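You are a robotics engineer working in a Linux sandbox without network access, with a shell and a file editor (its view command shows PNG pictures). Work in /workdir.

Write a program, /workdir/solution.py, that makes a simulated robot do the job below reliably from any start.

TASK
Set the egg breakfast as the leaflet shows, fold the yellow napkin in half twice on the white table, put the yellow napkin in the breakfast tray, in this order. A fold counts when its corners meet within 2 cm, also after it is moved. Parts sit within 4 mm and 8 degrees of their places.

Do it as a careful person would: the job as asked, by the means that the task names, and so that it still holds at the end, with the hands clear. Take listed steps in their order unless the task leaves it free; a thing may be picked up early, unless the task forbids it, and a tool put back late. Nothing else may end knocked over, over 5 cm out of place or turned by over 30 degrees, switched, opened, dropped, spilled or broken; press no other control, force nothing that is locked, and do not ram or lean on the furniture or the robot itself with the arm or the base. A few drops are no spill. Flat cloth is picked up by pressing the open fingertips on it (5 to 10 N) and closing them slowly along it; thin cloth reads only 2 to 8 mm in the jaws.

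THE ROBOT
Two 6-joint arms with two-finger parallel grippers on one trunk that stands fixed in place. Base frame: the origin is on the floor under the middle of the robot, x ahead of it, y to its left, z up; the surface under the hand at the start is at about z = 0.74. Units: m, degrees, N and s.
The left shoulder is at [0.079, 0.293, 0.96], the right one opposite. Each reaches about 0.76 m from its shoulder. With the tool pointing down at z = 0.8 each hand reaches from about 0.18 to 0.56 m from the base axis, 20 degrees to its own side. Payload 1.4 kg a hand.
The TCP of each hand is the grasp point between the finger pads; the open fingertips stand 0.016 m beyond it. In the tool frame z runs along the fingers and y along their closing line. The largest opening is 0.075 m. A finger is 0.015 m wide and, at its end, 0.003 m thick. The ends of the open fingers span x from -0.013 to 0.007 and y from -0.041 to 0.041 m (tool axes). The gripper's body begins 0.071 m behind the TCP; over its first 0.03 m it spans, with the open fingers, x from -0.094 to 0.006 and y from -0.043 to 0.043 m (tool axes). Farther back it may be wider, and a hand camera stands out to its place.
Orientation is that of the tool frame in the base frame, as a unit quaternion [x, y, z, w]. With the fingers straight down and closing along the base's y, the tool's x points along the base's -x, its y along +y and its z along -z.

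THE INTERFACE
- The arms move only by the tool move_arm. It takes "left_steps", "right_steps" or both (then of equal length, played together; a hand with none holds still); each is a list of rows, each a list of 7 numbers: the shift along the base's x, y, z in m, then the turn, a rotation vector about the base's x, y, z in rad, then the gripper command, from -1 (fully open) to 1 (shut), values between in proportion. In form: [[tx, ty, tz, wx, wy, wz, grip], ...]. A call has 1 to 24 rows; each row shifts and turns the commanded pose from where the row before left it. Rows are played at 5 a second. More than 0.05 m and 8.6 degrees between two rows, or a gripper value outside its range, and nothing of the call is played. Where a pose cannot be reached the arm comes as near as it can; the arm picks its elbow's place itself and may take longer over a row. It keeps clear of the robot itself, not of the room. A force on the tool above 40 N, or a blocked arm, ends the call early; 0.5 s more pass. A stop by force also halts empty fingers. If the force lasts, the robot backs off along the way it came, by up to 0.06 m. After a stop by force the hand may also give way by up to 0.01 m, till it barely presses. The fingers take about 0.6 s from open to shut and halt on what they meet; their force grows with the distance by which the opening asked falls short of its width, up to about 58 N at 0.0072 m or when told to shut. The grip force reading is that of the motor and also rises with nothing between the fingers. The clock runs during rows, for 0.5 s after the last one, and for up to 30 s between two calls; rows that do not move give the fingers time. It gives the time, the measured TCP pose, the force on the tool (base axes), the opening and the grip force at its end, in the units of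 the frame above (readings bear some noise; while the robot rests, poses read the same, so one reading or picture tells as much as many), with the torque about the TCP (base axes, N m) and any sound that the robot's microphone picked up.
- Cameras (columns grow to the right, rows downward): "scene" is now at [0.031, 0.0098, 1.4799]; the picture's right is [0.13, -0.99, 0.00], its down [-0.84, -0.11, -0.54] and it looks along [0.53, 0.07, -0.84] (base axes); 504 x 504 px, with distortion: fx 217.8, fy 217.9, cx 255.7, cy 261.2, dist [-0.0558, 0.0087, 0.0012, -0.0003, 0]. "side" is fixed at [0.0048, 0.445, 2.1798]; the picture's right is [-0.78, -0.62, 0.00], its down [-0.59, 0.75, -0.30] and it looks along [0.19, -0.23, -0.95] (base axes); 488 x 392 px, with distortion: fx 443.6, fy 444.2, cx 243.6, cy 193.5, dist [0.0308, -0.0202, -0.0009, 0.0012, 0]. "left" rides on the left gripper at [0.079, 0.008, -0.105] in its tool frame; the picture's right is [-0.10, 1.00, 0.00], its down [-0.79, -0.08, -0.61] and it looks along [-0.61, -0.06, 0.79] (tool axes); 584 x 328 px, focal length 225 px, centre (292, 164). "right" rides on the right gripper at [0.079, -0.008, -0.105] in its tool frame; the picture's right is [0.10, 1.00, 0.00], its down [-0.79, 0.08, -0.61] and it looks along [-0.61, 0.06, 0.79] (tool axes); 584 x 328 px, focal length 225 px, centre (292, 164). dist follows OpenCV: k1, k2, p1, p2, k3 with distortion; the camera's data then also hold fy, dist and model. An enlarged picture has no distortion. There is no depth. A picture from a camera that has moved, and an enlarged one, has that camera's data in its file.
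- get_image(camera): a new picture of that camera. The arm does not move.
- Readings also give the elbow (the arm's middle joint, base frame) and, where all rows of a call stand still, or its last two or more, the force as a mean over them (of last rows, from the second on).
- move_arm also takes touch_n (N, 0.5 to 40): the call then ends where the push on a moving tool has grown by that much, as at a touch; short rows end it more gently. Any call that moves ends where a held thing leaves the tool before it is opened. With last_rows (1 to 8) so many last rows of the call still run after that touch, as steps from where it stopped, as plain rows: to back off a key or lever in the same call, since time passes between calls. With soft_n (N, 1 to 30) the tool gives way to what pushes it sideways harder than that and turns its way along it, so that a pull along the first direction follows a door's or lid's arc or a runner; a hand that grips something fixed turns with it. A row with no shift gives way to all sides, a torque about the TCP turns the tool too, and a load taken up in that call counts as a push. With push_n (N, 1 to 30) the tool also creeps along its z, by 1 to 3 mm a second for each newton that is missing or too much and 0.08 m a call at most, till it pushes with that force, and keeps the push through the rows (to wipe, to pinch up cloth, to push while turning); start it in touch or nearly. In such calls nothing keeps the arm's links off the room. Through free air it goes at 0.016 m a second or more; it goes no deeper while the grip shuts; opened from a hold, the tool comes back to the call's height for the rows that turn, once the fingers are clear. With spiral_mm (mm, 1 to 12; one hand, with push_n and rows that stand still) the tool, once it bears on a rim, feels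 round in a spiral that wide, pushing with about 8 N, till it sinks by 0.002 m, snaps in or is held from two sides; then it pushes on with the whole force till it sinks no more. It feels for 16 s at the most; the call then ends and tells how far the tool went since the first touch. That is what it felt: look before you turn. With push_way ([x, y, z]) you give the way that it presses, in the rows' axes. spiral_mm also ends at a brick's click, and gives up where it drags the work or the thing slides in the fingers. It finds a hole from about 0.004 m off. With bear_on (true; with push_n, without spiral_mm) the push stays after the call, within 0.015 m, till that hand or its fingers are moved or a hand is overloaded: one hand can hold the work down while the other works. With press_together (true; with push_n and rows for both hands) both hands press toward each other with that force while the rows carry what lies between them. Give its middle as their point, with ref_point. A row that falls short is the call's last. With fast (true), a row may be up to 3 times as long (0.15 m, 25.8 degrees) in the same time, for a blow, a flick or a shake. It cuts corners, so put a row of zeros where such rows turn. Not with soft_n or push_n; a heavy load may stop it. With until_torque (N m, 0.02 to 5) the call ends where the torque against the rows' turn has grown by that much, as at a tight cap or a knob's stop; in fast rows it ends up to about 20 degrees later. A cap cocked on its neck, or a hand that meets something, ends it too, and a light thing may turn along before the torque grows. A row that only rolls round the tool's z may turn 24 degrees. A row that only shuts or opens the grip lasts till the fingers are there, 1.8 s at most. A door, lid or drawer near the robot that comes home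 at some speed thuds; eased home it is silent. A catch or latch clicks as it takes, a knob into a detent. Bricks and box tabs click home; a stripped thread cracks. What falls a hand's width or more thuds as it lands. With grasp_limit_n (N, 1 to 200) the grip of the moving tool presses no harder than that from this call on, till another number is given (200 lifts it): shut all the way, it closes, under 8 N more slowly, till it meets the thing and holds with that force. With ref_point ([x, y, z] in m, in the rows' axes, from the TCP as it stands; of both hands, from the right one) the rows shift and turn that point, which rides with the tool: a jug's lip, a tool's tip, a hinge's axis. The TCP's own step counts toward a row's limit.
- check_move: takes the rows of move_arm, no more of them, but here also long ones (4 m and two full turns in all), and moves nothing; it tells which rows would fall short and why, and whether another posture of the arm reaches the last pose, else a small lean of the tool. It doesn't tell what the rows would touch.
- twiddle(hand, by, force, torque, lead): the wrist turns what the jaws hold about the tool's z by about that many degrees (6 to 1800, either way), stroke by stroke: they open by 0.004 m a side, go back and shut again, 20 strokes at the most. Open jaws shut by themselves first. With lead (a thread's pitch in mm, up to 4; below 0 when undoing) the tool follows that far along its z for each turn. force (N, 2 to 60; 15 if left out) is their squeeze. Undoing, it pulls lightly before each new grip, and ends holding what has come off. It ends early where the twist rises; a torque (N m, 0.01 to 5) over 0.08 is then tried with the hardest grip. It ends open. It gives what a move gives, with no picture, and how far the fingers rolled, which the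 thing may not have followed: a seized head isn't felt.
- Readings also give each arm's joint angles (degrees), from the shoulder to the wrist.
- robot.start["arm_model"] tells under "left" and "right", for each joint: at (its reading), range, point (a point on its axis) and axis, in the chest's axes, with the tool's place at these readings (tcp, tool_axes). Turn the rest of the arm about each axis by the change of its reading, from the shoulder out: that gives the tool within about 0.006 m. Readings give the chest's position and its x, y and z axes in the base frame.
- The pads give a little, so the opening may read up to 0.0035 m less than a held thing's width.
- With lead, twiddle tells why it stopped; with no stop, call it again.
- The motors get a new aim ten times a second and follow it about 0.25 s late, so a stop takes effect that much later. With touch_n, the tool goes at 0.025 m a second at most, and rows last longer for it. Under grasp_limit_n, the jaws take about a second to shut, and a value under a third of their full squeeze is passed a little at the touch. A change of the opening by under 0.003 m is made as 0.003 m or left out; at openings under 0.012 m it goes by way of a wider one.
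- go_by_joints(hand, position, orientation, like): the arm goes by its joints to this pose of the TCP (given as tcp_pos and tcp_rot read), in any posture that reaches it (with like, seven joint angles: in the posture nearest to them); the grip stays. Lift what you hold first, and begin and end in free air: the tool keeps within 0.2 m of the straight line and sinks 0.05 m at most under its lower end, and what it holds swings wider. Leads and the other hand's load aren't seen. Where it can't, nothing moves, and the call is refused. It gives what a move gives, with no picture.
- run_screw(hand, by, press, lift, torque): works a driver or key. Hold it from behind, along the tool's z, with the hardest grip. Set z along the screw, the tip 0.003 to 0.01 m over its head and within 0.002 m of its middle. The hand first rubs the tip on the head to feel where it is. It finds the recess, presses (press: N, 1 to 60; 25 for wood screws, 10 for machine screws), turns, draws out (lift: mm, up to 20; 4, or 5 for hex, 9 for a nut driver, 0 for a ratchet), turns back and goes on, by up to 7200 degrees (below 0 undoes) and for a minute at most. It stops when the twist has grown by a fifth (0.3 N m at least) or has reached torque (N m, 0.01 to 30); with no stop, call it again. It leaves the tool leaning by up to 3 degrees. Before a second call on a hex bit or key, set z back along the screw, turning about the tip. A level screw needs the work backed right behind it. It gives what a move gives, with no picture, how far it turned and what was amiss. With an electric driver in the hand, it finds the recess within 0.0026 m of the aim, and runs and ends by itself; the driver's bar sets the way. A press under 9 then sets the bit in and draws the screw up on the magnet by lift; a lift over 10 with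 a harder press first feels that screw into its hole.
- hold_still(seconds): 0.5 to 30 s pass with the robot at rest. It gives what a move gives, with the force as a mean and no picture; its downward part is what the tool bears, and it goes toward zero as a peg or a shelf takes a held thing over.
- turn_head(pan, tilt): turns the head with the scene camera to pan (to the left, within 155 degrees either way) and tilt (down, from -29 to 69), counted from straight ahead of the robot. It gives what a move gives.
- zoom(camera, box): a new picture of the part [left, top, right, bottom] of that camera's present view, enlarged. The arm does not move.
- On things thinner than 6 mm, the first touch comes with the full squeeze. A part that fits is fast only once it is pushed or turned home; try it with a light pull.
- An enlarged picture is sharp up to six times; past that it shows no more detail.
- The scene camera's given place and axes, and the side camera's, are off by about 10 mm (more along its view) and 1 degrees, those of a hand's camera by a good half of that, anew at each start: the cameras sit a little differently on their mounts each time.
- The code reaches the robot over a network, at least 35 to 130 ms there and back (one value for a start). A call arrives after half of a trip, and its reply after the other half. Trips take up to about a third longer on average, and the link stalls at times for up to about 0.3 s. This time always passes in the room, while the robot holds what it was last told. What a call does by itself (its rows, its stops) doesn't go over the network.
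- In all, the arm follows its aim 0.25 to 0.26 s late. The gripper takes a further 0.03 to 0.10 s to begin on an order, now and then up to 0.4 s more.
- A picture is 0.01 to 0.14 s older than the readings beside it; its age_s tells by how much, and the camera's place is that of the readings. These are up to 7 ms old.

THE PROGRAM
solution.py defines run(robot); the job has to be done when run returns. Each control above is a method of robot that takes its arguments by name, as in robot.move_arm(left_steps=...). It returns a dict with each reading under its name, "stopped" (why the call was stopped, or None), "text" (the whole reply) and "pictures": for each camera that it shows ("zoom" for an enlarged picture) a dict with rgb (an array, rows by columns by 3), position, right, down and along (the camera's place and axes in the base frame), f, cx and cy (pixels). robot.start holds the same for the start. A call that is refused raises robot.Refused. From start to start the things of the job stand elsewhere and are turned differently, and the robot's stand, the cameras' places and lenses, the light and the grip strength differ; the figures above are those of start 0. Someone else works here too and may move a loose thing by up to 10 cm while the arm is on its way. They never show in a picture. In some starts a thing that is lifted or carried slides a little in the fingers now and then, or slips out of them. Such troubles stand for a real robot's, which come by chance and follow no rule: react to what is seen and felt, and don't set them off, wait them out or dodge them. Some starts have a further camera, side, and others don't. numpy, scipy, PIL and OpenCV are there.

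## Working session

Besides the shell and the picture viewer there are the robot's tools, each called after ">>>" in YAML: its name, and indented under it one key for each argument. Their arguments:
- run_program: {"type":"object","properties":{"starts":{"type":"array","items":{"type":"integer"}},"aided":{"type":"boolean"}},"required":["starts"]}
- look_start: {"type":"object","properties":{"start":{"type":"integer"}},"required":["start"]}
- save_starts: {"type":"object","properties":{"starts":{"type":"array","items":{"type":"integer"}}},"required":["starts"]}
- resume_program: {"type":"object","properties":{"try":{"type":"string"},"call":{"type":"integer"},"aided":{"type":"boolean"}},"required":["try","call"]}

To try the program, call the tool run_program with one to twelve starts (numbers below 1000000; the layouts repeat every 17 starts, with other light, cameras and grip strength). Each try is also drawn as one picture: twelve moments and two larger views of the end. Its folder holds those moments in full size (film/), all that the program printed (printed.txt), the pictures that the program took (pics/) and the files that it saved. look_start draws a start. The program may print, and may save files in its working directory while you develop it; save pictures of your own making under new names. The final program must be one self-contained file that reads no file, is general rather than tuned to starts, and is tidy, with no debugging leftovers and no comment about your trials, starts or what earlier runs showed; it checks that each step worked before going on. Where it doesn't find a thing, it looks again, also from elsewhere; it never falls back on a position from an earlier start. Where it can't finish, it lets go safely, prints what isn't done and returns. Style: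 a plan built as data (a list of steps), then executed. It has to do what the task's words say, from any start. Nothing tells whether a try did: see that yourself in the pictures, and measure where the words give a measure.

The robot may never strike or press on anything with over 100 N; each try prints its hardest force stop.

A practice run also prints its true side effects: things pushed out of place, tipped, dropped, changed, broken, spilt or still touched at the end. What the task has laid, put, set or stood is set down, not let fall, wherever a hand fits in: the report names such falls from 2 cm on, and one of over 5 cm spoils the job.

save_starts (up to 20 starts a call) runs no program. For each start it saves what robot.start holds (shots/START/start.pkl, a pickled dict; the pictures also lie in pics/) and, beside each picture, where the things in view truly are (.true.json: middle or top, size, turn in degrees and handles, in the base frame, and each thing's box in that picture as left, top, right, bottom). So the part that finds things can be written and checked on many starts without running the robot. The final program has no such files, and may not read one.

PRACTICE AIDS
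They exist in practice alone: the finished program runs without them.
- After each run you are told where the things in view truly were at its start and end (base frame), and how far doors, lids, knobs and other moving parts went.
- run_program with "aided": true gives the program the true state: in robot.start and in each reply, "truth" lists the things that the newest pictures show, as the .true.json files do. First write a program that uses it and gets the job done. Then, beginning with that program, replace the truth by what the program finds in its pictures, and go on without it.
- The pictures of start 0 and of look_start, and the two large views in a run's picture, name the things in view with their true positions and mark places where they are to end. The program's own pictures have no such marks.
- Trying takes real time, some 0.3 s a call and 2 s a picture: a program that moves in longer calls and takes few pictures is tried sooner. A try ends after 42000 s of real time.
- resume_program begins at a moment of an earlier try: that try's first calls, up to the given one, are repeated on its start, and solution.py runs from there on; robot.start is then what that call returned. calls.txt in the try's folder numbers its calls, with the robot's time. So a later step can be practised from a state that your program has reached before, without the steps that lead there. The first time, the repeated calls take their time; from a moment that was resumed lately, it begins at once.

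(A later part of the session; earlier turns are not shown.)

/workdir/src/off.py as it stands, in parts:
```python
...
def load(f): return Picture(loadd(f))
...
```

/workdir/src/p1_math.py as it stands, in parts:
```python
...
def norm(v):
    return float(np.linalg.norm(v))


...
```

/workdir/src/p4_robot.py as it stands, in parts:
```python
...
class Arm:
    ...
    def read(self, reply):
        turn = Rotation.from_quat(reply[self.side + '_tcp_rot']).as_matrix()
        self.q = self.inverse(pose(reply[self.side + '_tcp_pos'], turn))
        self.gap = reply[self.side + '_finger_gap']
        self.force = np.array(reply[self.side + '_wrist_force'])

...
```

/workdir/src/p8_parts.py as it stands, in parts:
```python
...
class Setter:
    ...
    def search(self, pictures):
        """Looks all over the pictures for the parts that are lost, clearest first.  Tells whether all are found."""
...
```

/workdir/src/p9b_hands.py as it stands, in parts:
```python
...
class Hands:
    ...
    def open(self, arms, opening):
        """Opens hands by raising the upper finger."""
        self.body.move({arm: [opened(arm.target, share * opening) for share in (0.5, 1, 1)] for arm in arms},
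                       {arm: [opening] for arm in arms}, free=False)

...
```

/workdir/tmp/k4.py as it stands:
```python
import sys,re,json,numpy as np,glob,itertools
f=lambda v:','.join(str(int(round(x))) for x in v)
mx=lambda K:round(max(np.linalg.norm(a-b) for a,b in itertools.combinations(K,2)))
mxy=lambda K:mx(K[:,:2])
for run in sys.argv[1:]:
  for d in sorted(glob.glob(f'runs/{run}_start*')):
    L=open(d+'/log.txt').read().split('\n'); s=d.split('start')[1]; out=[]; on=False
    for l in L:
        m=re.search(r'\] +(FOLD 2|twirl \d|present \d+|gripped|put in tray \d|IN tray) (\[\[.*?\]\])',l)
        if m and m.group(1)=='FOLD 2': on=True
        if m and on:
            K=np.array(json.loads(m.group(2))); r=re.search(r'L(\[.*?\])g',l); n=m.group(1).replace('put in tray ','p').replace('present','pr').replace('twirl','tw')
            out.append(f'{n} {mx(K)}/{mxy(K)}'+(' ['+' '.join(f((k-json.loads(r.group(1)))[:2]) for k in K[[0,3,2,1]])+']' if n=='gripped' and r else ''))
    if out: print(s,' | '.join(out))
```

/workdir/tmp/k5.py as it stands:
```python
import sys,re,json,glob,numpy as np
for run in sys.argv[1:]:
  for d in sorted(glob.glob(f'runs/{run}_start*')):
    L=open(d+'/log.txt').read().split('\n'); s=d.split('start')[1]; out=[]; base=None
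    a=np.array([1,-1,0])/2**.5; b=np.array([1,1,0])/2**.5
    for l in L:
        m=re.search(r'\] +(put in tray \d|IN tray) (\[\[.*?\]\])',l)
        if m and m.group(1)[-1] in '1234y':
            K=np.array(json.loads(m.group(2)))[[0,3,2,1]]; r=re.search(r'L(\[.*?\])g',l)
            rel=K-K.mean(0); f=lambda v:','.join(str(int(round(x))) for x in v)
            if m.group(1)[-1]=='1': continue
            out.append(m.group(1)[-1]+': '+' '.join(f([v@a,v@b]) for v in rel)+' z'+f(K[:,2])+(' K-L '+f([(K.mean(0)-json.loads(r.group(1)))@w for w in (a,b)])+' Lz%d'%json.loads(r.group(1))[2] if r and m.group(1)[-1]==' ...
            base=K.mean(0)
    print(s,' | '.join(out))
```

View /workdir/tmp/m.png

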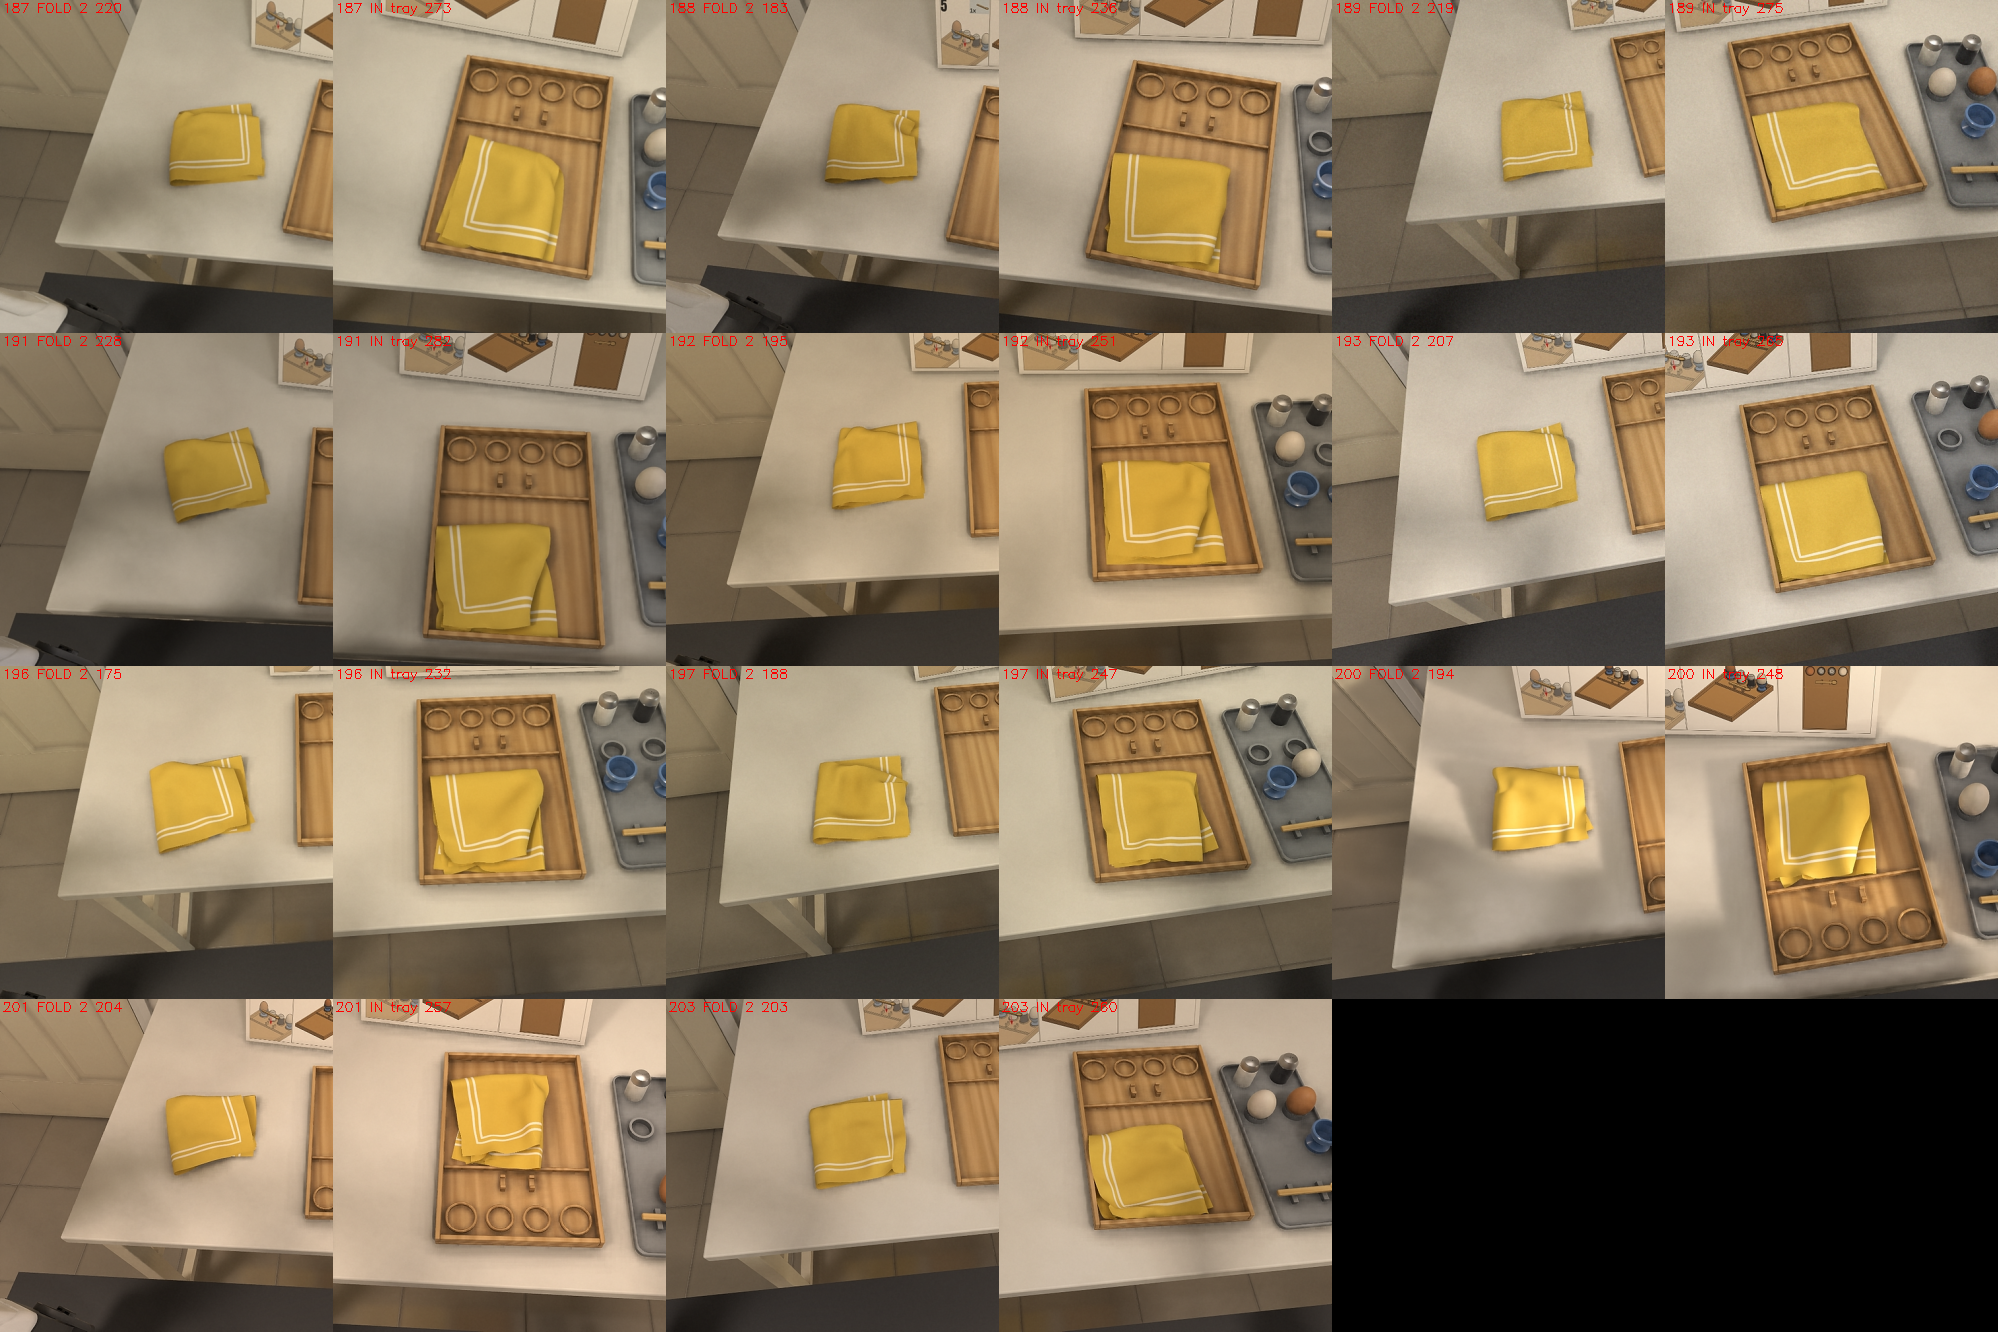

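```bash
cd /workdir && cat tmp/k2.py | head -30; python3 tmp/k2.py 032; python3 tmp/k4.py 032; python3 tmp/k5.py 032
```

```text
import sys,re,json,numpy as np,glob
f=lambda v:','.join(str(int(round(x))) for x in v)
for run in sys.argv[1:]:
  for d in sorted(glob.glob(f'runs/{run}_start*')):
    L=open(d+'/log.txt').read().split('\n'); s=d.split('start')[1]; seq=[]; on=False
    for l in L:
        m=re.search(r'\] +(FOLD 1|gripped|fold again \d+|FOLD 2) (\[\[.*?\]\])',l)
        if m and m.group(1)=='FOLD 1': on=True
        if m and on:
            r=re.search(r'L(\[.*?\])g',l); seq.append((m.group(1),np.array(json.loads(m.group(2))),np.array(json.loads(r.group(1))) if r else None))
            if m.group(1)=='FOLD 2': break
    if len(seq)<4: continue
    g=[i for i,x in enumerate(seq) if x[0]=='gripped'][-1]; seq=seq[g:]; K=seq[0][1]; low=lambda K:(K[0]+K[3])/2; top=lambda K:(K[1]+K[2])/2
    print(s,'len',f([np.linalg.norm((top(K)-low(K))[:2])]),'yaw',f([np.degrees(np.arctan2(*(low(K)-top(K))[[0]],(top(K)-low(K))[1]))]),'hold',f((top(K)-seq[0][2])[:2]),'| slide',' '.join(f((low(b[1])-low(a[1]))[:2]) for a,b in zip(seq,seq[1:])),'| top-L',f(top(seq[-3][1])-seq[-3][2]),'top-low',' '.join(f(top(x[1])-low(x[1])) for x in seq[-3:]))
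187 len 341 yaw -1 hold -26,18 | slide 13,-18 0,0 0,0 2,-4 0,0 -2,0 | top-L -30,-6,8 top-low 0,0,28 6,-10,8 4,-10,4
188 len 342 yaw 2 hold -24,15 | slide 5,-8 1,0 0,-1 0,0 0,0 -1,0 | top-L -26,-12,7 top-low 4,1,23 6,-8,7 8,-9,5
189 len 340 yaw 1 hold -20,19 | slide 8,-14 0,0 1,-2 -1,-1 -4,-5 -1,0 | top-L -22,-6,6 top-low -2,8,20 -2,5,1 -2,5,2
190 len 342 yaw -1 hold 15,4 | slide 0,0 0,0 0,0 0,0 0,0 | top-L -29,106,12 top-low -3,125,52 -2,110,34 0,110,33
191 len 341 yaw 3 hold -23,20 | slide 15,-16 1,-1 0,-4 2,-9 0,0 0,0 | top-L -24,-16,10 top-low -8,14,24 -1,5,0 -1,5,0
192 len 345 yaw -1 hold -25,16 | slide 4,-8 1,0 0,-1 0,0 0,0 -2,1 | top-L -28,-6,6 top-low 2,8,21 4,0,3 4,0,0
193 len 339 yaw -1 hold -18,16 | slide 4,-8 0,0 0,-2 -1,-1 0,0 -2,2 | top-L -20,-5,6 top-low 10,7,22 10,1,0 10,0,0
196 len 346 yaw 3 hold -19,20 | slide 8,-8 1,0 0,-1 0,-2 -2,-2 0,-1 | top-L -20,-10,8 top-low -8,14,16 -6,8,8 -4,10,6
197 len 344 yaw -7 hold -25,17 | slide 4,-6 1,-1 0,0 0,0 0,0 -2,1 | top-L -30,-6,4 top-low 6,-2,18 5,-7,0 4,-6,0
200 len 342 yaw -2 hold -28,16 | slide 4,-5 0,0 -2,-2 -1,-2 0,0 0,0 | top-L -26,-1,6 top-low -4,4,20 -1,-6,7 2,-7,0
201 len 335 yaw 14 hold -24,12 | slide 6,-4 0,0 0,0 0,0 1,0 1,0 | top-L -20,-11,6 top-low -14,5,19 -7,-2,3 -8,-2,0
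203 len 338 yaw -6 hold -27,15 | slide 10,-23 2,-2 2,-2 4,-6 -2,-4 -4,2 | top-L -30,4,0 top-low -4,12,13 -4,10,14 -6,10,1
187 FOLD 2 14/13 | pr 2 17/13 | gripped 14/13 [0,30 -4,22 -12,32 -11,27] | p0 14/12 | p1 13/11 | p2 13/11 | p3 17/14 | IN tray 15/15
188 FOLD 2 20/20 | pr 2 23/15 | gripped 16/16 [-12,24 -15,16 -25,15 -19,26] | p0 16/16 | p1 16/16 | p2 16/16 | p3 23/19 | IN tray 20/18
189 FOLD 2 22/22 | pr 4 26/24 | gripped 26/26 [-6,31 -21,16 -10,22 -1,33] | p0 26/26 | p1 25/24 | p2 26/26 | p3 27/26 | IN tray 26/26
191 FOLD 2 19/19 | pr 4 19/15 | gripped 19/19 [-4,25 -19,14 -7,19 -8,19] | p0 18/18 | p1 19/18 | p2 18/18 | p3 28/16 | IN tray 20/13
192 FOLD 2 10/10 | pr 2 16/9 | gripped 9/9 [-11,30 -12,25 -13,24 -5,29] | p0 10/10 | p1 10/10 | p2 10/10 | p3 13/13 | IN tray 13/13
193 FOLD 2 16/16 | pr 4 18/14 | gripped 15/15 [-6,30 -6,30 -10,16 -8,27] | p0 16/14 | p1 16/14 | p2 16/14 | p3 20/18 | IN tray 19/17
196 FOLD 2 20/17 | pr 2 35/18 | gripped 20/18 [-17,10 -26,14 -13,10 -10,5] | p0 21/17 | p1 21/18 | p2 19/18 | p3 26/23 | IN tray 25/23
197 FOLD 2 11/11 | pr 3 9/9 | gripped 12/10 [-12,21 -8,20 -16,22 -11,30] | p0 10/9 | p1 11/10 | p2 11/9 | p3 8/8 | IN tray 10/10
200 FOLD 2 22/22 | pr 2 21/21 | gripped 23/23 [-8,22 -13,12 -25,11 -9,27] | p0 23/23 | p1 23/22 | p2 22/22 | p3 25/24 | IN tray 24/24
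201 FOLD 2 20/20 | pr 3 23/21 | gripped 24/23 [-31,-2 -29,13 -31,10 -25,20] | p0 24/20 | p1 23/18 | p2 24/21 | p3 21/17 | IN tray 21/19
203 FOLD 2 19/19 | pr 3 24/23 | gripped 23/22 [-13,22 -18,15 4,19 -7,26] | p0 22/22 | p1 23/22 | p2 23/22 | p3 23/22 | IN tray 14/13
187 2: 1,7 5,-1 -5,-2 -1,-4 z43,40,49,47 K-L -23,13 Lz38 | 3: 0,8 5,-2 -7,-4 2,-3 z6,10,8,19 mv -12,0 | y: 1,9 5,-2 -7,-3 1,-4 z6,7,7,12 mv -4,1
188 2: -1,7 3,0 1,-9 -3,2 z47,43,47,53 K-L -18,-1 Lz34 | 3: -2,10 3,2 2,-9 -4,-2 z6,12,17,25 mv -22,-5 | y: -2,8 4,1 4,-9 -5,1 z6,7,15,24 mv -5,2
189 2: -4,5 4,-14 3,-2 -4,11 z34,31,31,35 K-L -25,4 Lz35 | 3: -5,9 4,-15 4,-3 -3,10 z6,11,14,16 mv -7,-1 | y: -5,8 6,-14 4,-4 -4,10 z6,8,9,9 mv -20,-4
190 
191 2: -2,7 1,-11 0,2 1,1 z46,48,43,43 K-L -11,6 Lz34 | 3: -6,6 -4,-10 3,2 7,2 z6,23,28,31 mv -25,-7 | y: -4,6 0,-6 0,1 3,-1 z6,18,17,23 mv -10,0
192 2: -3,1 1,-2 1,-4 1,5 z37,35,36,36 K-L -27,7 Lz32 | 3: -5,-1 -2,-3 2,-3 5,7 z10,11,11,8 mv -7,1 | y: -5,-1 -2,-4 2,-3 5,7 z6,7,7,7 mv -3,0
193 2: -3,4 -3,4 6,-8 -1,0 z42,43,36,42 K-L -22,8 Lz37 | 3: -5,2 -6,4 8,-7 3,1 z6,12,18,16 mv -11,0 | y: -4,3 -5,3 8,-8 1,1 z6,9,16,15 mv -28,1
196 2: -1,-1 -8,-5 2,3 7,3 z29,33,28,25 K-L -16,-7 Lz34 | 3: -3,1 -11,-4 2,1 12,2 z6,12,14,23 mv -4,-2 | y: -2,1 -11,-4 2,1 11,2 z6,9,11,20 mv -8,0
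197 2: 2,-1 4,1 -1,-4 -5,4 z33,32,35,37 K-L -29,5 Lz32 | 3: -1,0 2,0 -1,-4 0,4 z6,7,8,7 mv -5,-2 | y: -1,-1 3,0 -1,-5 -1,5 z6,7,7,6 mv -1,1
200 2: -1,7 5,-2 0,-13 -4,8 z34,31,35,38 K-L -19,5 Lz37 | 3: -3,9 4,-1 2,-15 -3,7 z6,8,10,9 mv -8,-1 | y: -2,8 4,-1 2,-16 -3,8 z6,7,6,8 mv -10,0
201 2: 8,-7 -2,1 0,-2 -6,8 z32,40,39,43 K-L -22,-16 Lz37 | 3: 5,-6 -4,0 1,-4 -2,10 z6,7,16,17 mv -9,-3 | y: 5,-7 -4,0 1,-4 -2,11 z6,6,14,15 mv -1,1
203 2: -4,-3 0,-11 7,11 -4,3 z29,27,24,30 K-L -21,3 Lz32 | 3: -7,-4 0,-11 7,11 -1,4 z12,16,13,16 mv -5,0 | y: -4,-1 0,-5 5,7 -1,-1 z26,27,32,35 mv -20,-9
```

```bash
cd /workdir && cat tmp/lab.py; grep -n -E "wheel|survey" runs/032_start{187,189,193,200,203}/log.txt | tail -32 | cut -c1-210 | grep -A1 wheel | grep -v "^--"; python3 - <<'E'
import pickle,glob
s=pickle.load(open(sorted(glob.glob('shots/*/start.pkl'))[0],'rb'))
print([ (j['range']) for j in s['arm_model']['left']['joints']] if 'joints' in s['arm_model']['left'] else s['arm_model']['left'])
E
```

```text
# python3 tmp/lab.py RUN scale cols "label1,label2" starts...   scene zooms by label (label:n = n-th such); label+L / label+R = next hand picture
import sys,re,pickle,glob,cv2,numpy as np
run,scale,cols,labels=sys.argv[1],float(sys.argv[2]),int(sys.argv[3]),sys.argv[4].split(','); ims=[]
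for s in sys.argv[5:]:
    d=f'runs/{run}_start{s}'; log=pickle.load(open(d+'/log.pkl','rb')); files=sorted(glob.glob(d+'/pics/*.png')); nums=sorted({int(f.split('/')[-1].split('_')[0]) for f in files})
    ks=[k for k,l in enumerate(log) if l[2].get('pictures')]; num=dict(zip(ks,nums)) if len(ks)==len(nums) else dict(zip(ks[::-1],nums[::-1]))
    lines=open(d+'/log.txt').read().split('\n')
    for lab in labels:
        m=re.match(r'([^:+<]+)(?::(-?\d+))?(?:([+<])([LR])(\d*))?$',lab); name,n,way,hand,skip=m.groups(); n=int(n or 0); skip=int(skip or 0)
        hit=[int(l[1:].split()[0]) for l in lines if re.search(r'\] +'+re.escape(name)+r' \[\[',l)] or [int(l[1:].split()[0]) for l in lines if '] '+name in l]
        im=None
        if len(hit)>max(n,-n-1):
            k=hit[n]; cam='zoom'
            if hand:
                cam=dict(L='left',R='right')[hand]; c=[j for j in ks if cam in log[j][2]['pictures'] and (j>k if way=='+' else j<=k)]; c=c if way=='+' else c[::-1]; k=c[skip] if len(c)>skip else None
            if k in num:
                im=cv2.imread(f'{d}/pics/{num[k]:03d}_{cam}.png')
        if im is None: im=np.zeros((8,8,3),np.uint8)
        else:
            if hand: im=im[:,40:544]
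            im=cv2.resize(im,None,fx=scale,fy=scale,interpolation=cv2.INTER_AREA if scale<=1 else cv2.INTER_CUBIC); cv2.putText(im,f'{s} {lab} {num[k]}',(2,12),0,.45,(0,0,255),1)
        ims.append(im)
rows=[ims[i:i+cols] for i in range(0,len(ims),cols)]; w=max(i.shape[1] for i in ims); M=[]
for r in rows:
    R=np.zeros((max(i.shape[0] for i in r),cols*w,3),np.uint8)
    for k,i in enumerate(r): R[:i.shape[0],k*w:k*w+i.shape[1]]=i
    M.append(R)
cv2.imwrite('tmp/m.png',np.vstack(M))
runs/032_start193/log.txt:70:[185 t=300 r=2169]     wheel 0 [[418, 375, 0], [417, 371, 1], [415, 360, 1], [418, 375, 0]] [[-1, -4, 1], [-3, -15, 1], [0, 0, 0]] max 15 L[449, 310, 54]g0.0
runs/032_start193/log.txt:71:[188 t=307 r=2185] survey [176, 170] -10 [[127, -192], [162, -31], [-3, -2], [-42, -159]]    seen [[418, 375, 0], [417, 371, 1], [415, 360, 1], [418, 375, 0]] [[-1, -4, 1], [-3, -15
runs/032_start200/log.txt:66:[172 t=306 r=2103]     wheel 0 [[414, 423, 0], [416, 427, 2], [399, 412, 1], [410, 412, 1]] [[2, 4, 2], [-15, -11, 1], [-4, -11, 1]] max 23 L[457, 367, 62]g0.0
runs/032_start200/log.txt:67:[175 t=313 r=2122] survey [158, 172] -14 [[123, -180], [158, -45], [-7, 2], [-34, -142]]    seen [[414, 423, 0], [416, 427, 2], [399, 412, 1], [410, 412, 1]] [[2, 4, 2], [-15, -11, 
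runs/032_start203/log.txt:66:[182 t=311 r=2087]     wheel 0 [[413, 301, 0], [420, 303, 5], [432, 296, 6], [410, 293, 1]] [[7, 2, 5], [19, -5, 6], [-3, -8, 1]] max 23 L[436, 244, 63]g0.0
runs/032_start203/log.txt:67:[185 t=319 r=2104] survey [164, 178] -19 [[92, -209], [148, -46], [-3, -4], [-58, -136]]    seen [[413, 301, 0], [420, 303, 5], [432, 296, 6], [410, 293, 1]] [[7, 2, 5], [19, -5, 6]
{'at': [20.25, 19.19, 0.0, 87.23, 73.25, 89.47, 20.14], 'range': [[-148.0, 173.0], [-88.0, 118.0], [0.0, 0.0], [2.0, 175.0], [-88.0, 88.0], [2.0, 178.0], [-118.0, 118.0]], 'point': [[0.06, 0.3, -0.0409], [0.0788, 0.2931, 0.0], [0.0788, 0.2931, 0.0], [0.1602, 0.263, 0.2493], [0.3965, 0.1758, 0.2376], [0.434, 0.162, 0.1639], [0.397, 0.1753, 0.1284]], 'axis': [[0.0, 0.0, -1.0], [0.3462, 0.9382, 0.0], [0.0, 0.0, 0.0], [0.3462, 0.9382, 0.0], [0.3462, 0.9382, 0.0], [0.9382, -0.3462, 0.0058], [-0.0023, 0.0106, 0.9999]], 'slides': [False, False, False, False, False, False, False], 'tcp': [0.3533, 0.174, -0.0027], 'tool_axes': [[-1.0, 0.0019, -0.0023], [0.002, 0.9999, -0.0106], [0.0023, -0.0106, -0.9999]]}
```

```bash
cd /workdir && cat src/p4_robot.py
```

```text
# ---------------------------------------------------------------- the robot

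OPEN = 75 * MM
TIP = 16 * MM * Z


class Arm:
    """One arm's kinematics and readings, and the aim that its soft joints need to reach a pose."""
    UPPER, FORE, WRIST, HAND = 0.264, np.array([0.245, 0, 0.06]), 0.074, np.array([0.044, 0, 0.1664])
    FLANGE = np.array([[0, 0, 1.0], [0, 1, 0], [-1, 0, 0]])
    LOW, HIGH = np.radians([[-140, -85, 24, -86, -86, -115], [140, 114, 165, 86, 86, 115]])
    FRICTION = np.radians([0.3, 0.85, 0.6, 0.5, 0.35, 0.4])
    STIFFNESS = np.array([80, 80, 80, 10, 10, 10])
    SHELL = MM * np.array([[-44, 0, -125, 38], [86, -8, -114, 17], [60, -8, -110, 8], [35, -8, -105, 8]] +
                          [[x, y, -91, 20] for x in (-12, -44, -76) for y in (-36, 0, 36)])
    FINGER = MM * np.array([[5, 1.5, 14, 2], [-3, 1.5, 14, 2], [4, 3, 3, 3.5], [-12, 3, 4, 3.5], [2, 4, -10, 5],
                            [-12, 4, -10, 5], [-26, 4, -10, 5], [-1, 8, -26, 8], [-22, 8, -26, 8], [-42, 7, -27, 7],
                            [-5, 12, -48, 12], [-32, 12, -48, 12], [-62, 11, -49, 11], [-80, 11, -62, 11]])
    BACKLASH = np.radians([0.18, 0, 0, 0.05, 0.07, 0.1])

    def __init__(self, side, start):
        self.side, self.sign = side, 1 if side == 'left' else -1
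        self.base = np.array(start['chest position']) + [0.06, 0.3 * self.sign, 0]
        self.errors = np.zeros(15)
        self.read(start)
        self.aim, self.goal, self.way, self.opening = self.forward(self.q), self.q, np.zeros(6), OPEN
        self.load = None
        self.lag = np.c_[np.zeros(6), self.FRICTION]
        self.doubt = np.array([np.diag([f, f / 4]) ** 2 for f in self.FRICTION])
        self.mount = inv(self.aim) @ Picture.placed(start['pictures'][side])

    def read(self, reply):
        turn = Rotation.from_quat(reply[self.side + '_tcp_rot']).as_matrix()
        self.q = self.inverse(pose(reply[self.side + '_tcp_pos'], turn))
        self.gap = reply[self.side + '_finger_gap']
        self.force = np.array(reply[self.side + '_wrist_force'])

    def links(self, q):
        """The places of the elbow, of the wrist's two joints and of its motor, and the tool's pose."""
        plane = rot(q[0] * Z)
        elbow = self.base + plane @ (0.02 * X + self.UPPER * rot(q[1] * Y) @ Z)
        knuckle = elbow + plane @ rot((q[1] + q[2] - np.pi / 2) * Y) @ self.FORE
        hand = plane @ rot((q[1] + q[2] + q[3] - np.pi / 2) * Y)
        wrist = knuckle + self.WRIST * hand[:, 0]
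        R = hand @ rot(q[4] * Z) @ rot(q[5] * X) @ self.FLANGE
        return elbow, knuckle, wrist, wrist + 0.065 * hand[:, 2], pose(wrist + R @ self.HAND, R)

    def forward(self, q):
        return self.links(q)[-1]

    def spheres(self, T, opening):
        """Centres and radii of spheres that make up the arm with its tool at T, the fingers last."""
        elbow, knuckle, wrist, motor, _ = self.links(self.inverse(T))
        shares = np.linspace(0, 1, 7)[:, None]
        crook = elbow + 0.3 * rot(0.5 * unit(np.cross(knuckle - elbow, elbow - self.base))) @ (knuckle - elbow)
        links = np.vstack([self.base + shares * (elbow - self.base), crook + shares * (knuckle - crook), wrist, motor])
        radii = np.array([60, 45, 40, 40, 40, 48, 55, 52, 46, 40, 40, 40, 42, 44, 42, 44]) * MM
        hand = np.vstack([self.SHELL * [1, -self.sign, 1, 1]] +
                         [(self.FINGER + [0, opening / 2, 0, 0]) * [1, side, 1, 1] for side in (-1, 1)])
        return np.vstack([links, apply(T, hand[:, :3])]), np.r_[radii, hand[:, 3]]

    def guard(self, T):
        """How far the arm stays from the room that the robot keeps free round its deck, mast and shoulder."""
        centres, radii = self.spheres(self.forward(self.joints(T)), OPEN)
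        radii[[13, 17]] += 10 * MM
        radii[-2 * len(self.FINGER):] += 12 * MM
        centres, radii = centres[9:], radii[9:]
        deck = outside(centres, [-1, -0.427, 0.788], [0.16, 0.427, 0.848])
        mast = np.hypot(centres[:, 0] + 0.038, centres[:, 1]) - 0.02
        shoulder = np.linalg.norm(np.maximum(centres - self.base, [-1, -1, 0]), axis=1) - 0.056
        return float((np.min([deck, mast, shoulder], axis=0) - radii).min())

    def inverse(self, T):
        """The joint angles for a pose; beyond the arm's reach the elbow is under its limit."""
        wrist = apply(T, -self.HAND) - self.base
        swing = heading(wrist)
        M = rot(-swing * Z) @ T[:3, :3] @ self.FLANGE.T
        pitch = np.arctan2(-M[2, 0], M[0, 0])
        out = np.hypot(wrist[0], wrist[1]) - 0.02 - self.WRIST * np.cos(pitch)
        up = wrist[2] + self.WRIST * np.sin(pitch)
        fore = norm(self.FORE)
        cosine = (out ** 2 + up ** 2 - self.UPPER ** 2 - fore ** 2) / (2 * self.UPPER * fore)
        bend = np.arccos(max(cosine, -1)) if cosine < 1 else -np.sqrt(2 * cosine - 2)
        shoulder = np.arctan2(out, up) - np.arctan2(fore * np.sin(bend), self.UPPER + fore * np.cos(bend))
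        elbow = bend + np.arctan2(self.FORE[2], self.FORE[0])
        return np.array([swing, shoulder, elbow, wrap(pitch + np.pi / 2 - shoulder - elbow),
                         np.arcsin(np.clip(M[1, 0], -1, 1)), np.arctan2(-M[1, 2], M[1, 1])])

    def slip(self, q, errors):
        """How far the links stand from the motors' angles: by a fixed offset and by their weight."""
        upper, fore, hand = np.sin(q[1]), np.sin(q[1] + q[2] - 0.24), np.sin(q[1] + q[2] + q[3])
        return errors[:6] + np.r_[0, errors[6:9] * [upper + 0.6 * fore, fore + 0.4 * hand, hand], 0, 0]

    def true(self, q, errors):
        """Where the tool truly is at these motor angles, given the errors of the joints and the base."""
        return nudge(errors[9:], self.base) @ self.forward(q + self.slip(q, errors) - self.way * self.BACKLASH)

    @property
    def pose(self):
        return self.true(self.q, self.errors)

    @property
    def target(self):
        """The true pose that the tool was last sent to."""
        return self.true(self.goal, self.errors)

    def joints(self, T):
        """The motor angles that bring the tool truly to a pose."""
        q = self.inverse(inv(nudge(self.errors[9:], self.base)) @ T)
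        return q - self.slip(q - self.errors[:6], self.errors) + self.way * self.BACKLASH

    def margin(self, T):
        """How far the joints stay from their limits at a pose; below zero it is out of reach."""
        q = self.joints(T)
        return float(np.minimum(q - self.LOW, self.HIGH - q).min())

    def slack(self, T):
        """How much farther out than a pose the arm could reach."""
        q = self.joints(T)
        fore, offset = norm(self.FORE), np.arctan2(self.FORE[2], self.FORE[0])
        most, now = (np.sqrt(self.UPPER ** 2 + fore ** 2 + 2 * self.UPPER * fore * np.cos(elbow - offset))
                     for elbow in (self.LOW[2], q[2]))
        return most - now

    def line(self, T, speed=0.12, start=None):
        """Poses, one for each row, that ease along the straight line to T."""
        start = self.target if start is None else start
        step = motion(T @ inv(start), start[:3, 3])
        return [blend(start, T, s) for s in eased(max(norm(step[:3]), 0.25 * norm(step[3:])), speed)]

    def sweep(self, T, speed=0.18, rise=0.0, start=None):
        """Poses that ease to T by an even turn of all joints, with the shoulder raised on the way."""
        start = self.target if start is None else start
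        a, b = self.inverse(start), self.inverse(T)
        length = max(norm(T[:3, 3] - start[:3, 3]), np.abs((b - a) * [0.45, 0.4, 0.35, 0.25, 0.25, 0.25]).max())
        return [self.forward(a + s * (b - a) - rise * (1 - (2 * s - 1) ** 4) * np.eye(6)[1])
                for s in eased(length + 0.6 * rise, speed)]

    def aim_at(self, T, push):
        """The pose to command: each joint is aimed past its goal by as much as it trails."""
        step = self.joints(T) - self.goal
        self.way = np.where(np.abs(step) > 0.04 * DEG, np.sign(step), self.way)
        self.goal = np.where(np.abs(step) > 0.04 * DEG, self.joints(T), self.goal)
        return self.forward(self.goal + self.lag[:, 0] + self.way * self.lag[:, 1] + self.give(self.goal, push))

    def give(self, q, push):
        """How far the joints give way when the fingertips exert a push."""
        if not push.any():
            return np.zeros(6)
        tips = np.array([apply(self.forward(q + step), TIP) for step in 1e-5 * np.eye(7, 6)])
        return (tips[:6] - tips[6]) / 1e-5 @ push / self.STIFFNESS

    def learn(self, before):
        """Updates the joints' lags after a free move from the angles `before`."""
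        trailing = self.inverse(self.aim) - self.q
        travel = norm(self.q - before)
        for j, way in enumerate(self.way):
            self.doubt[j] += np.diag([0.3, 0.15]) ** 2 * self.FRICTION[j] ** 2 * (0.05 + min(travel, 1))
            h = np.array([1, way])
            noise = 0.06 * DEG if way else self.FRICTION[j]
            gain = self.doubt[j] @ h / (h @ self.doubt[j] @ h + noise ** 2)
            self.lag[j] += gain * (trailing[j] - h @ self.lag[j])
            self.doubt[j] -= np.outer(gain, h @ self.doubt[j])
        self.lag[:, 1] = np.clip(self.lag[:, 1], 0.3 * self.FRICTION, 2.5 * self.FRICTION)

    def lose_track(self):
        """Guesses the command after the robot has changed it by itself."""
        self.goal = self.q
        self.aim = self.forward(self.q + self.way * self.lag[:, 1])
        self.lag[:, 0] = 0
        self.doubt[:, 0, 0] += (2 * self.FRICTION) ** 2


def eased(length, speed):
    """The shares of a way that are done after each row, with a soft start and end."""
    n = max(1, int(np.ceil(5 * length / speed + min(2.0, length / (3 * MM)) - 1)))
    rates = np.minimum(np.minimum(np.arange(n) + 1, n - np.arange(n)), 2.5)
    return np.cumsum(rates) / rates.sum()


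def grip_command(opening):
    return float(np.clip(1 - 2 * opening / OPEN, -1, 1))


class Body:
    """Both arms and the cameras."""

    def __init__(self, robot):
        self.robot = robot
        self.left, self.right = self.arms = [Arm(side, robot.start) for side in ('left', 'right')]
        self.lenses = dict(robot.start['pictures'])

    def call(self, control, **arguments):
        reply = getattr(self.robot, control)(**arguments)
        for arm in self.arms:
            arm.read(reply)
        return reply

    def play(self, aims, openings=None, **options):
        """Commands the aims, a list of poses for each arm, row by row.  Returns the last reply."""
        rows = {arm: [] for arm in aims}
        for k in range(max(map(len, aims.values()))):
            steps = {}
            for arm, path in aims.items():
                aim = path[min(k, len(path) - 1)]
                steps[arm], arm.aim = motion(aim @ inv(arm.aim), arm.aim[:3, 3]), aim
                if openings and arm in openings:
                    arm.opening = openings[arm][min(k, len(openings[arm]) - 1)]
            parts = 1 + int(max(max(norm(s[:3]) / 0.049, norm(s[3:]) / (8.4 * DEG)) for s in steps.values()))
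            for arm, step in steps.items():
                rows[arm] += [[*(step / parts).tolist(), grip_command(arm.opening)]] * parts
        count = len(next(iter(rows.values())))
        size = int(np.ceil(count / np.ceil(count / 24)))
        for k in range(0, count, size):
            reply = self.call('move_arm', **{arm.side + '_steps': r[k:k + size] for arm, r in rows.items()}, **options)
            short = "robot's body" in reply['text']
            if reply['stopped'] or short:
                break
        if reply['stopped'] or short:
            for arm in aims:
                arm.lose_track()
        if short:
            raise Trouble('an arm came too near the robot itself')
        return reply

    def move(self, paths, openings=None, rest=0, free=True, pushes=(0 * Z,), **options):
        """Takes the tools along true poses, with a push for each row if given.

        Only a move through free air teaches the joints' lags.
        """
        before = {arm: arm.q for arm in paths}
        for arm, path in paths.items():
            if arm.margin(path[-1]) < -1.5 * DEG:
                raise Trouble(f'the {arm.side} arm cannot reach there')
        aims = {arm: [arm.aim_at(T, pushes[min(k, len(pushes) - 1)]) for k, T in enumerate(path + path[-1:] * rest)]
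                for arm, path in paths.items()}
        reply = self.play(aims, openings, **options)
        if reply['stopped'] and free:
            raise Trouble('a move was stopped: ' + str(reply['stopped']))
        for arm in paths:
            if free:
                arm.learn(before[arm])
        return reply

    def settle(self, targets, within=0.6 * MM, tries=4):
        """Corrects the tools until they rest at their targets."""
        for _ in range(tries):
            off = {arm: T for arm, T in targets.items() if norm(arm.pose[:3, 3] - T[:3, 3]) > within}
            if not off:
                break
            for arm in off:
                arm.goal = arm.q
            self.move({arm: [T] for arm, T in off.items()}, rest=1)

    def adjust(self, arm, T, speed=0.05, **options):
        """Takes a tool from where it has come to rest to a pose nearby."""
        arm.goal = arm.q
        return self.move({arm: arm.line(T, speed)}, rest=1, **options)

    def grip(self, arm, opening, rows=1, **options):
        """Changes the opening evenly over so many rows."""
        openings = np.linspace(min(arm.opening, OPEN), opening, rows + 1)[1:]
        return self.play({arm: [arm.aim] * rows}, {arm: openings}, **options)

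    def picture(self, camera, box=None):
        """The camera's whole picture, or an enlarged part of it."""
        if box is None:
            return Picture(self.robot.get_image(camera=camera)['pictures'][camera])
        return Picture(self.robot.zoom(camera=camera, box=[int(round(v)) for v in box])['pictures']['zoom'])

    def turn_head(self, pan, tilt):
        self.call('turn_head', pan=pan, tilt=tilt)
        self.lenses['scene'] = self.robot.get_image(camera='scene')['pictures']['scene']
```

```bash
cd /workdir && cat tmp/fakec.py; cat tmp/ed.py; cat src/p7_cell.py
```

```text
# dry run of the cloth code: ideal kinematics, a rigid napkin
import sys,os,re
src=open('tmp/fakep.py').read().replace("src/x_parts.py').read());","src/x_parts.py').read()); exec(open('src/x_spy.py').read());")
exec(src[:src.index('for i in map(int')])
WIDTH[0]=.002
def find_tray(s):
    s.belief.put_tray(true_pose(s.body.robot.truth['breakfast tray'][0])); s.backdrop.pose=pose(s.belief.tray[:3,3]+.177*X); s.whites['scene']=np.zeros(3)
Cell.find_tray=find_tray; Cell.calibrate=lambda *a:3
def setK(s,K): s.body.robot.truth['yellow napkin'][0]['own_corners']=np.array(K).tolist()
class O: picture=None
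Folder.survey=lambda s,h=0,yaw=0:(s.cell.park(*s.body.arms),(O,s.Q.copy()))[1]
Folder.corner=lambda s,arm,near,*a:s.Q[3] if near[2]<1 and norm(s.Q[3]-near)<.05 and sys._getframe(2).f_code.co_name in('fold_once','straddle') else near
jut=Folder.jutting
def jutting(s,near,along,bite):
    try: jut(s,near,along,bite)
    except Trouble as e:
        if 'seen' not in str(e): raise
    return s.Q[2].copy()
def outline(*a): raise Trouble('not seen')
Folder.jutting=jutting; Folder.outline=outline; Folder.check_tray=lambda s:None
def table_edge(p,w,start,way,along): top=ROBOT[0].truth['white table'][0]['top']; return top[1]+.708 if way[1] else .35-top[0]
ROBOT=[0]; init=Folder.__init__
def __init__(s,c): init(s,c); s.Q=on_table(corners(c.body.robot)); s.hands.F=s; ROBOT[0]=c.body.robot
Folder.__init__=__init__
Hands.touch=lambda s,arm,T,n,o,*a:(s.body.move({arm:arm.line(against(T,arm.opening,n,o))}),leading(arm.pose,arm.opening,n))[1]
Belief.feel=lambda *a:None
st=Hands.stroke
def stroke(s,arm,keys,force):
    opening=len(keys)==7 and norm(s.F.Q[1]-s.F.Q[2])<.3; r=st(s,arm,keys,force); Q=s.F.Q; P=np.array([fingertips(T) for T in through({arm:keys},.03)[arm]]); p=fingertips(keys[0])
    w=swerve(complex_of(p-Q.mean(0)),complex_of(P.T))*(norm(Q[1]-Q[2])>.3)+(sum(rotvec(b@inv(a))[2] for a,b in zip(keys,keys[1:])) if opening else 0)
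    s.F.Q=(Q-p)@rot(w*Z).T+P[-1]; setK(s,s.F.Q); return r
Hands.stroke=stroke
rel=Drape.release
def release(s):
    rel(s); a,b=(s.corners[k] for k in s.arms); s.folder.Q=np.array([b+.175*s.ahead,a+.175*s.ahead,a,b])
Drape.release=release
pk=Folder.packet
def packet(s):
    Q=s.Q
    if norm(Q[2]-Q[3])>.3: s.Q=np.array([(Q[0]+Q[1])/2,(Q[2]+Q[3])/2,Q[3],Q[0]])
    return pk(s)
Folder.packet=packet
Thing0=Thing
for i in map(int,sys.argv[2:]):
    t=time.time(); f=Fake(i); os.chdir('tmp'); run(f); os.chdir('..'); L=open('tmp/log.txt').read().split('\n')
    print('==',i,round(time.time()-t),'s'); print('\n'.join(l[:200] for l in L if not re.search(r'\]     [a-zA-Z]|survey|corner|calib|sight|felt',l) or os.environ.get('ALL')))
import glob
P={int(f[5]):f for f in glob.glob('src/p[0-9]_*.py')}
def sub(f,a,b):
    f=P.get(f,f); s=open(f).read(); assert s.count(a)==1,(f,a,s.count(a)); open(f,'w').write(s.replace(a,b))

# ---------------------------------------------------------------- the work cell

SAFE = TABLE + 0.14


class Thing:
    """A shape at a pose."""

    def __init__(self, shape, T):
        self.shape, self.pose = shape, T

    @property
    def middle(self):
        return apply(self.pose, self.shape.middle)

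    @property
    def surface(self):
        return apply(self.pose, self.shape.surface)

    def distance(self, points):
        return self.shape.distance(apply(inv(self.pose), points))


class Cell:
    """The robot together with what it knows of itself and of the tray."""
    VIEWS = [(0, 10, 0, 0.42), (35, 10, -15, 0.38), (-30, 25, 10, 0.34), (15, 18, 0, 0.33), (-15, 10, 5, 0.38), (0, 10, 0, 0.4)]

    def __init__(self, robot):
        self.body = Body(robot)
        self.belief = Belief(self.body)
        self.backdrop, self.whites = Thing(Backdrop(), None), {}
        self.things = [self.backdrop]
        self.near, self.left = 0.0, 1.0

    def clearance(self, arm, T, opening, without=(), touching=False, loaded=True, litter=0.0):
        """How far an arm with its tool at T stays from the tray, the things, and the table with `litter` that high on it.

        With `loaded`, what the hand holds counts too.  With `touching`, the fingers may touch the table and the tray's floor.
        """
        centres, radii = arm.spheres(T, opening)
        if arm.load and loaded:
            points = apply(T, arm.load.surface[::2])
            centres, radii = np.vstack([points, centres]), np.r_[np.zeros(len(points)), radii]
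        wall, floor = TRAY.distances(apply(inv(self.belief.tray), centres))
        floor = np.minimum(floor, outside(centres, [self.near, -2, 0], [2, self.left, TABLE + litter]))
        if touching:
            floor[-2 * len(arm.FINGER):] = 1
        gaps = [wall, floor] + [thing.distance(centres) for thing in self.things
                                if thing.pose is not None and thing not in without]
        return float((np.min(gaps, axis=0) - radii).min())

    def apart(self, poses, opening=OPEN):
        """How far the arms stay from each other; one with no pose given stays where it is."""
        (a, ra), (b, rb) = (arm.spheres(poses[arm] if arm in poses else arm.target, opening) for arm in self.body.arms)
        return float((np.linalg.norm(a[:, None] - b, axis=2) - ra[:, None] - rb).min())

    def travel(self, targets, openings=None, speed=0.18):
        """Swings tools to their targets, as high as it takes to pass all else."""
        paths = {}
        for arm, T in targets.items():
            if arm.margin(T) < 0:
                raise Trouble(f'the {arm.side} arm cannot reach there')

            def room(P):
                return min(self.clearance(arm, P, OPEN), arm.guard(P), self.apart({arm: P}))

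            wanted = min(30 * MM, room(arm.target) - MM, room(T) - MM)
            options = [arm.sweep(T, speed, rise * DEG) for rise in (0, 6, 13, 22, 35)]
            paths[arm] = max(options, key=lambda path: min(wanted, *map(room, path)))
        return self.body.move(paths, openings and {arm: [opening] for arm, opening in openings.items()}, rest=1)

    def park(self, *arms):
        """Swings arms to the sides, out of the scene camera's view of the table."""
        rests = {arm: np.radians([72 * arm.sign, 14, 82, 80, 0, 0]) for arm in arms}
        away = {arm: arm.forward(q) for arm, q in rests.items() if np.abs(arm.q - q).max() > 10 * DEG}
        if away:
            self.travel(away, speed=0.22)

    def find_tray(self):
        """Finds the tray anywhere on the table, with the head turned if need be."""
        belief = self.belief
        for pan in (None, 0, -25, 25):
            if pan is not None:
                self.body.turn_head(pan, 57)
            whole = belief.look(None, box(0.22, 0.72, -0.6, 0.45))
            self.whites['scene'], guess = whole.white(), tray_guess(whole)
            if guess is None:
                continue
            picture = self.tray_picture(guess)
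            guess = Fit(TRAY, [picture], guess, spread(10 * MM, np.array([0.5, 0.5, 4]) * DEG), 12 * MM).pose
            both = [Fit(TRAY, [picture], guess @ pose(rotation=rot(turn * Z)), spread(2 * MM, DEG), 3 * MM)
                    for turn in (0, np.pi)]
            belief.put_tray(max(both, key=lambda fit: fit.support).pose, 20 * MM)
            if belief.see_tray(None, [picture], 8 * MM, search=True, least=0.5):
                self.backdrop.pose = pose(belief.tray[:3, 3] + (TRAY.HALF[1] + 5 * MM) * X)
                return
        raise Trouble('the breakfast tray is not to be seen')

    def tray_picture(self, T):
        return self.belief.look(None, apply(T, box(-0.145, 0.145, -0.2, 0.2, 0, 0.02)))

    def tray_view(self, arm, turn, tilt, lean, distance):
        """A reachable pose, clear of the table, from which the hand's camera has the tray in view."""
        centre = self.belief.tray[:3, 3]
        outward = unit((centre - arm.base) * [1, 1, 0])
        R = pointing(heading(outward) + turn * DEG, tilt * DEG, lean * DEG)
        position = centre - R @ (arm.mount[:3, 3] + distance * unit([-0.35, 0, 1]))
        position[2] = max(position[2], SAFE)
        for back in np.arange(0, 0.4, 0.02):
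            T = pose(position - back * outward, R)
            if arm.margin(T) > 4 * DEG:
                return T
        return None

    def calibrate(self, arm):
        """Learns the errors of an arm and of its camera from three good views of the tray."""
        belief, good = self.belief, 0
        for view in self.VIEWS:
            T = self.tray_view(arm, *view)
            if T is None or good == 3:
                continue
            self.travel({arm: T})
            picture = belief.look(arm)
            self.whites.setdefault(arm.side, picture.white())
            belief.see_fingers(arm, picture)
            if not good and belief.see_tray(arm, [picture], 40 * MM, search=True, least=0.5):
                picture.pose = belief.camera(arm, belief.x)
            good += belief.see_tray(arm, [picture], 15 * MM, search=True, least=0.5) is not None
        self.park(arm)
        if not good:
            raise Trouble(f"the {arm.side} hand's camera cannot make out the tray")
        return good
```

```bash
cd /workdir && cp -r src tmp/src_bak_ctx21 && python3 - <<'E'
import re,glob,json,numpy as np
for d in sorted(glob.glob('runs/032_start*')):
    t=open(d+'/log.txt').read().split('\n'); o={}
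    for l in t:
        m=re.search(r'\s(put in tray \d) (\[\[.*?\]\]).*L(\[.*?\])g',l)
        if m: o[m.group(1)[-1]]=(np.array(json.loads(m.group(2))),np.array(json.loads(m.group(3))))
    if '2' not in o: continue
    s=int(d.split('start')[1]); a,b=o['1'][1],o['2'][1]; hang=a[2]-30
    print(s,s%17,'hover',a,'hang~',hang,'travel',round(np.linalg.norm((a-b)[:2])),'back~',round(hang-np.linalg.norm((a-b)[:2])))
E
python3 tmp/lab.py 032 0.66 6 "put in tray 1,put in tray 2,put in tray 3" 187 189 193 196 200 203 && echo ok
```

```text
187 0 hover [ 477 -116  260] hang~ 230 travel 217 back~ 13
188 1 hover [ 464 -121  260] hang~ 230 travel 215 back~ 15
189 2 hover [ 560 -245  256] hang~ 226 travel 213 back~ 13
191 4 hover [ 418 -157  262] hang~ 232 travel 218 back~ 14
192 5 hover [ 506 -204  256] hang~ 226 travel 216 back~ 10
193 6 hover [ 498 -248  257] hang~ 227 travel 209 back~ 18
196 9 hover [ 550 -213  263] hang~ 233 travel 217 back~ 16
197 10 hover [ 549 -304  249] hang~ 219 travel 214 back~ 5
200 13 hover [ 551 -184  256] hang~ 226 travel 214 back~ 12
201 14 hover [ 622 -155  267] hang~ 237 travel 214 back~ 23
203 16 hover [ 517 -323  259] hang~ 229 travel 212 back~ 17
ok
```

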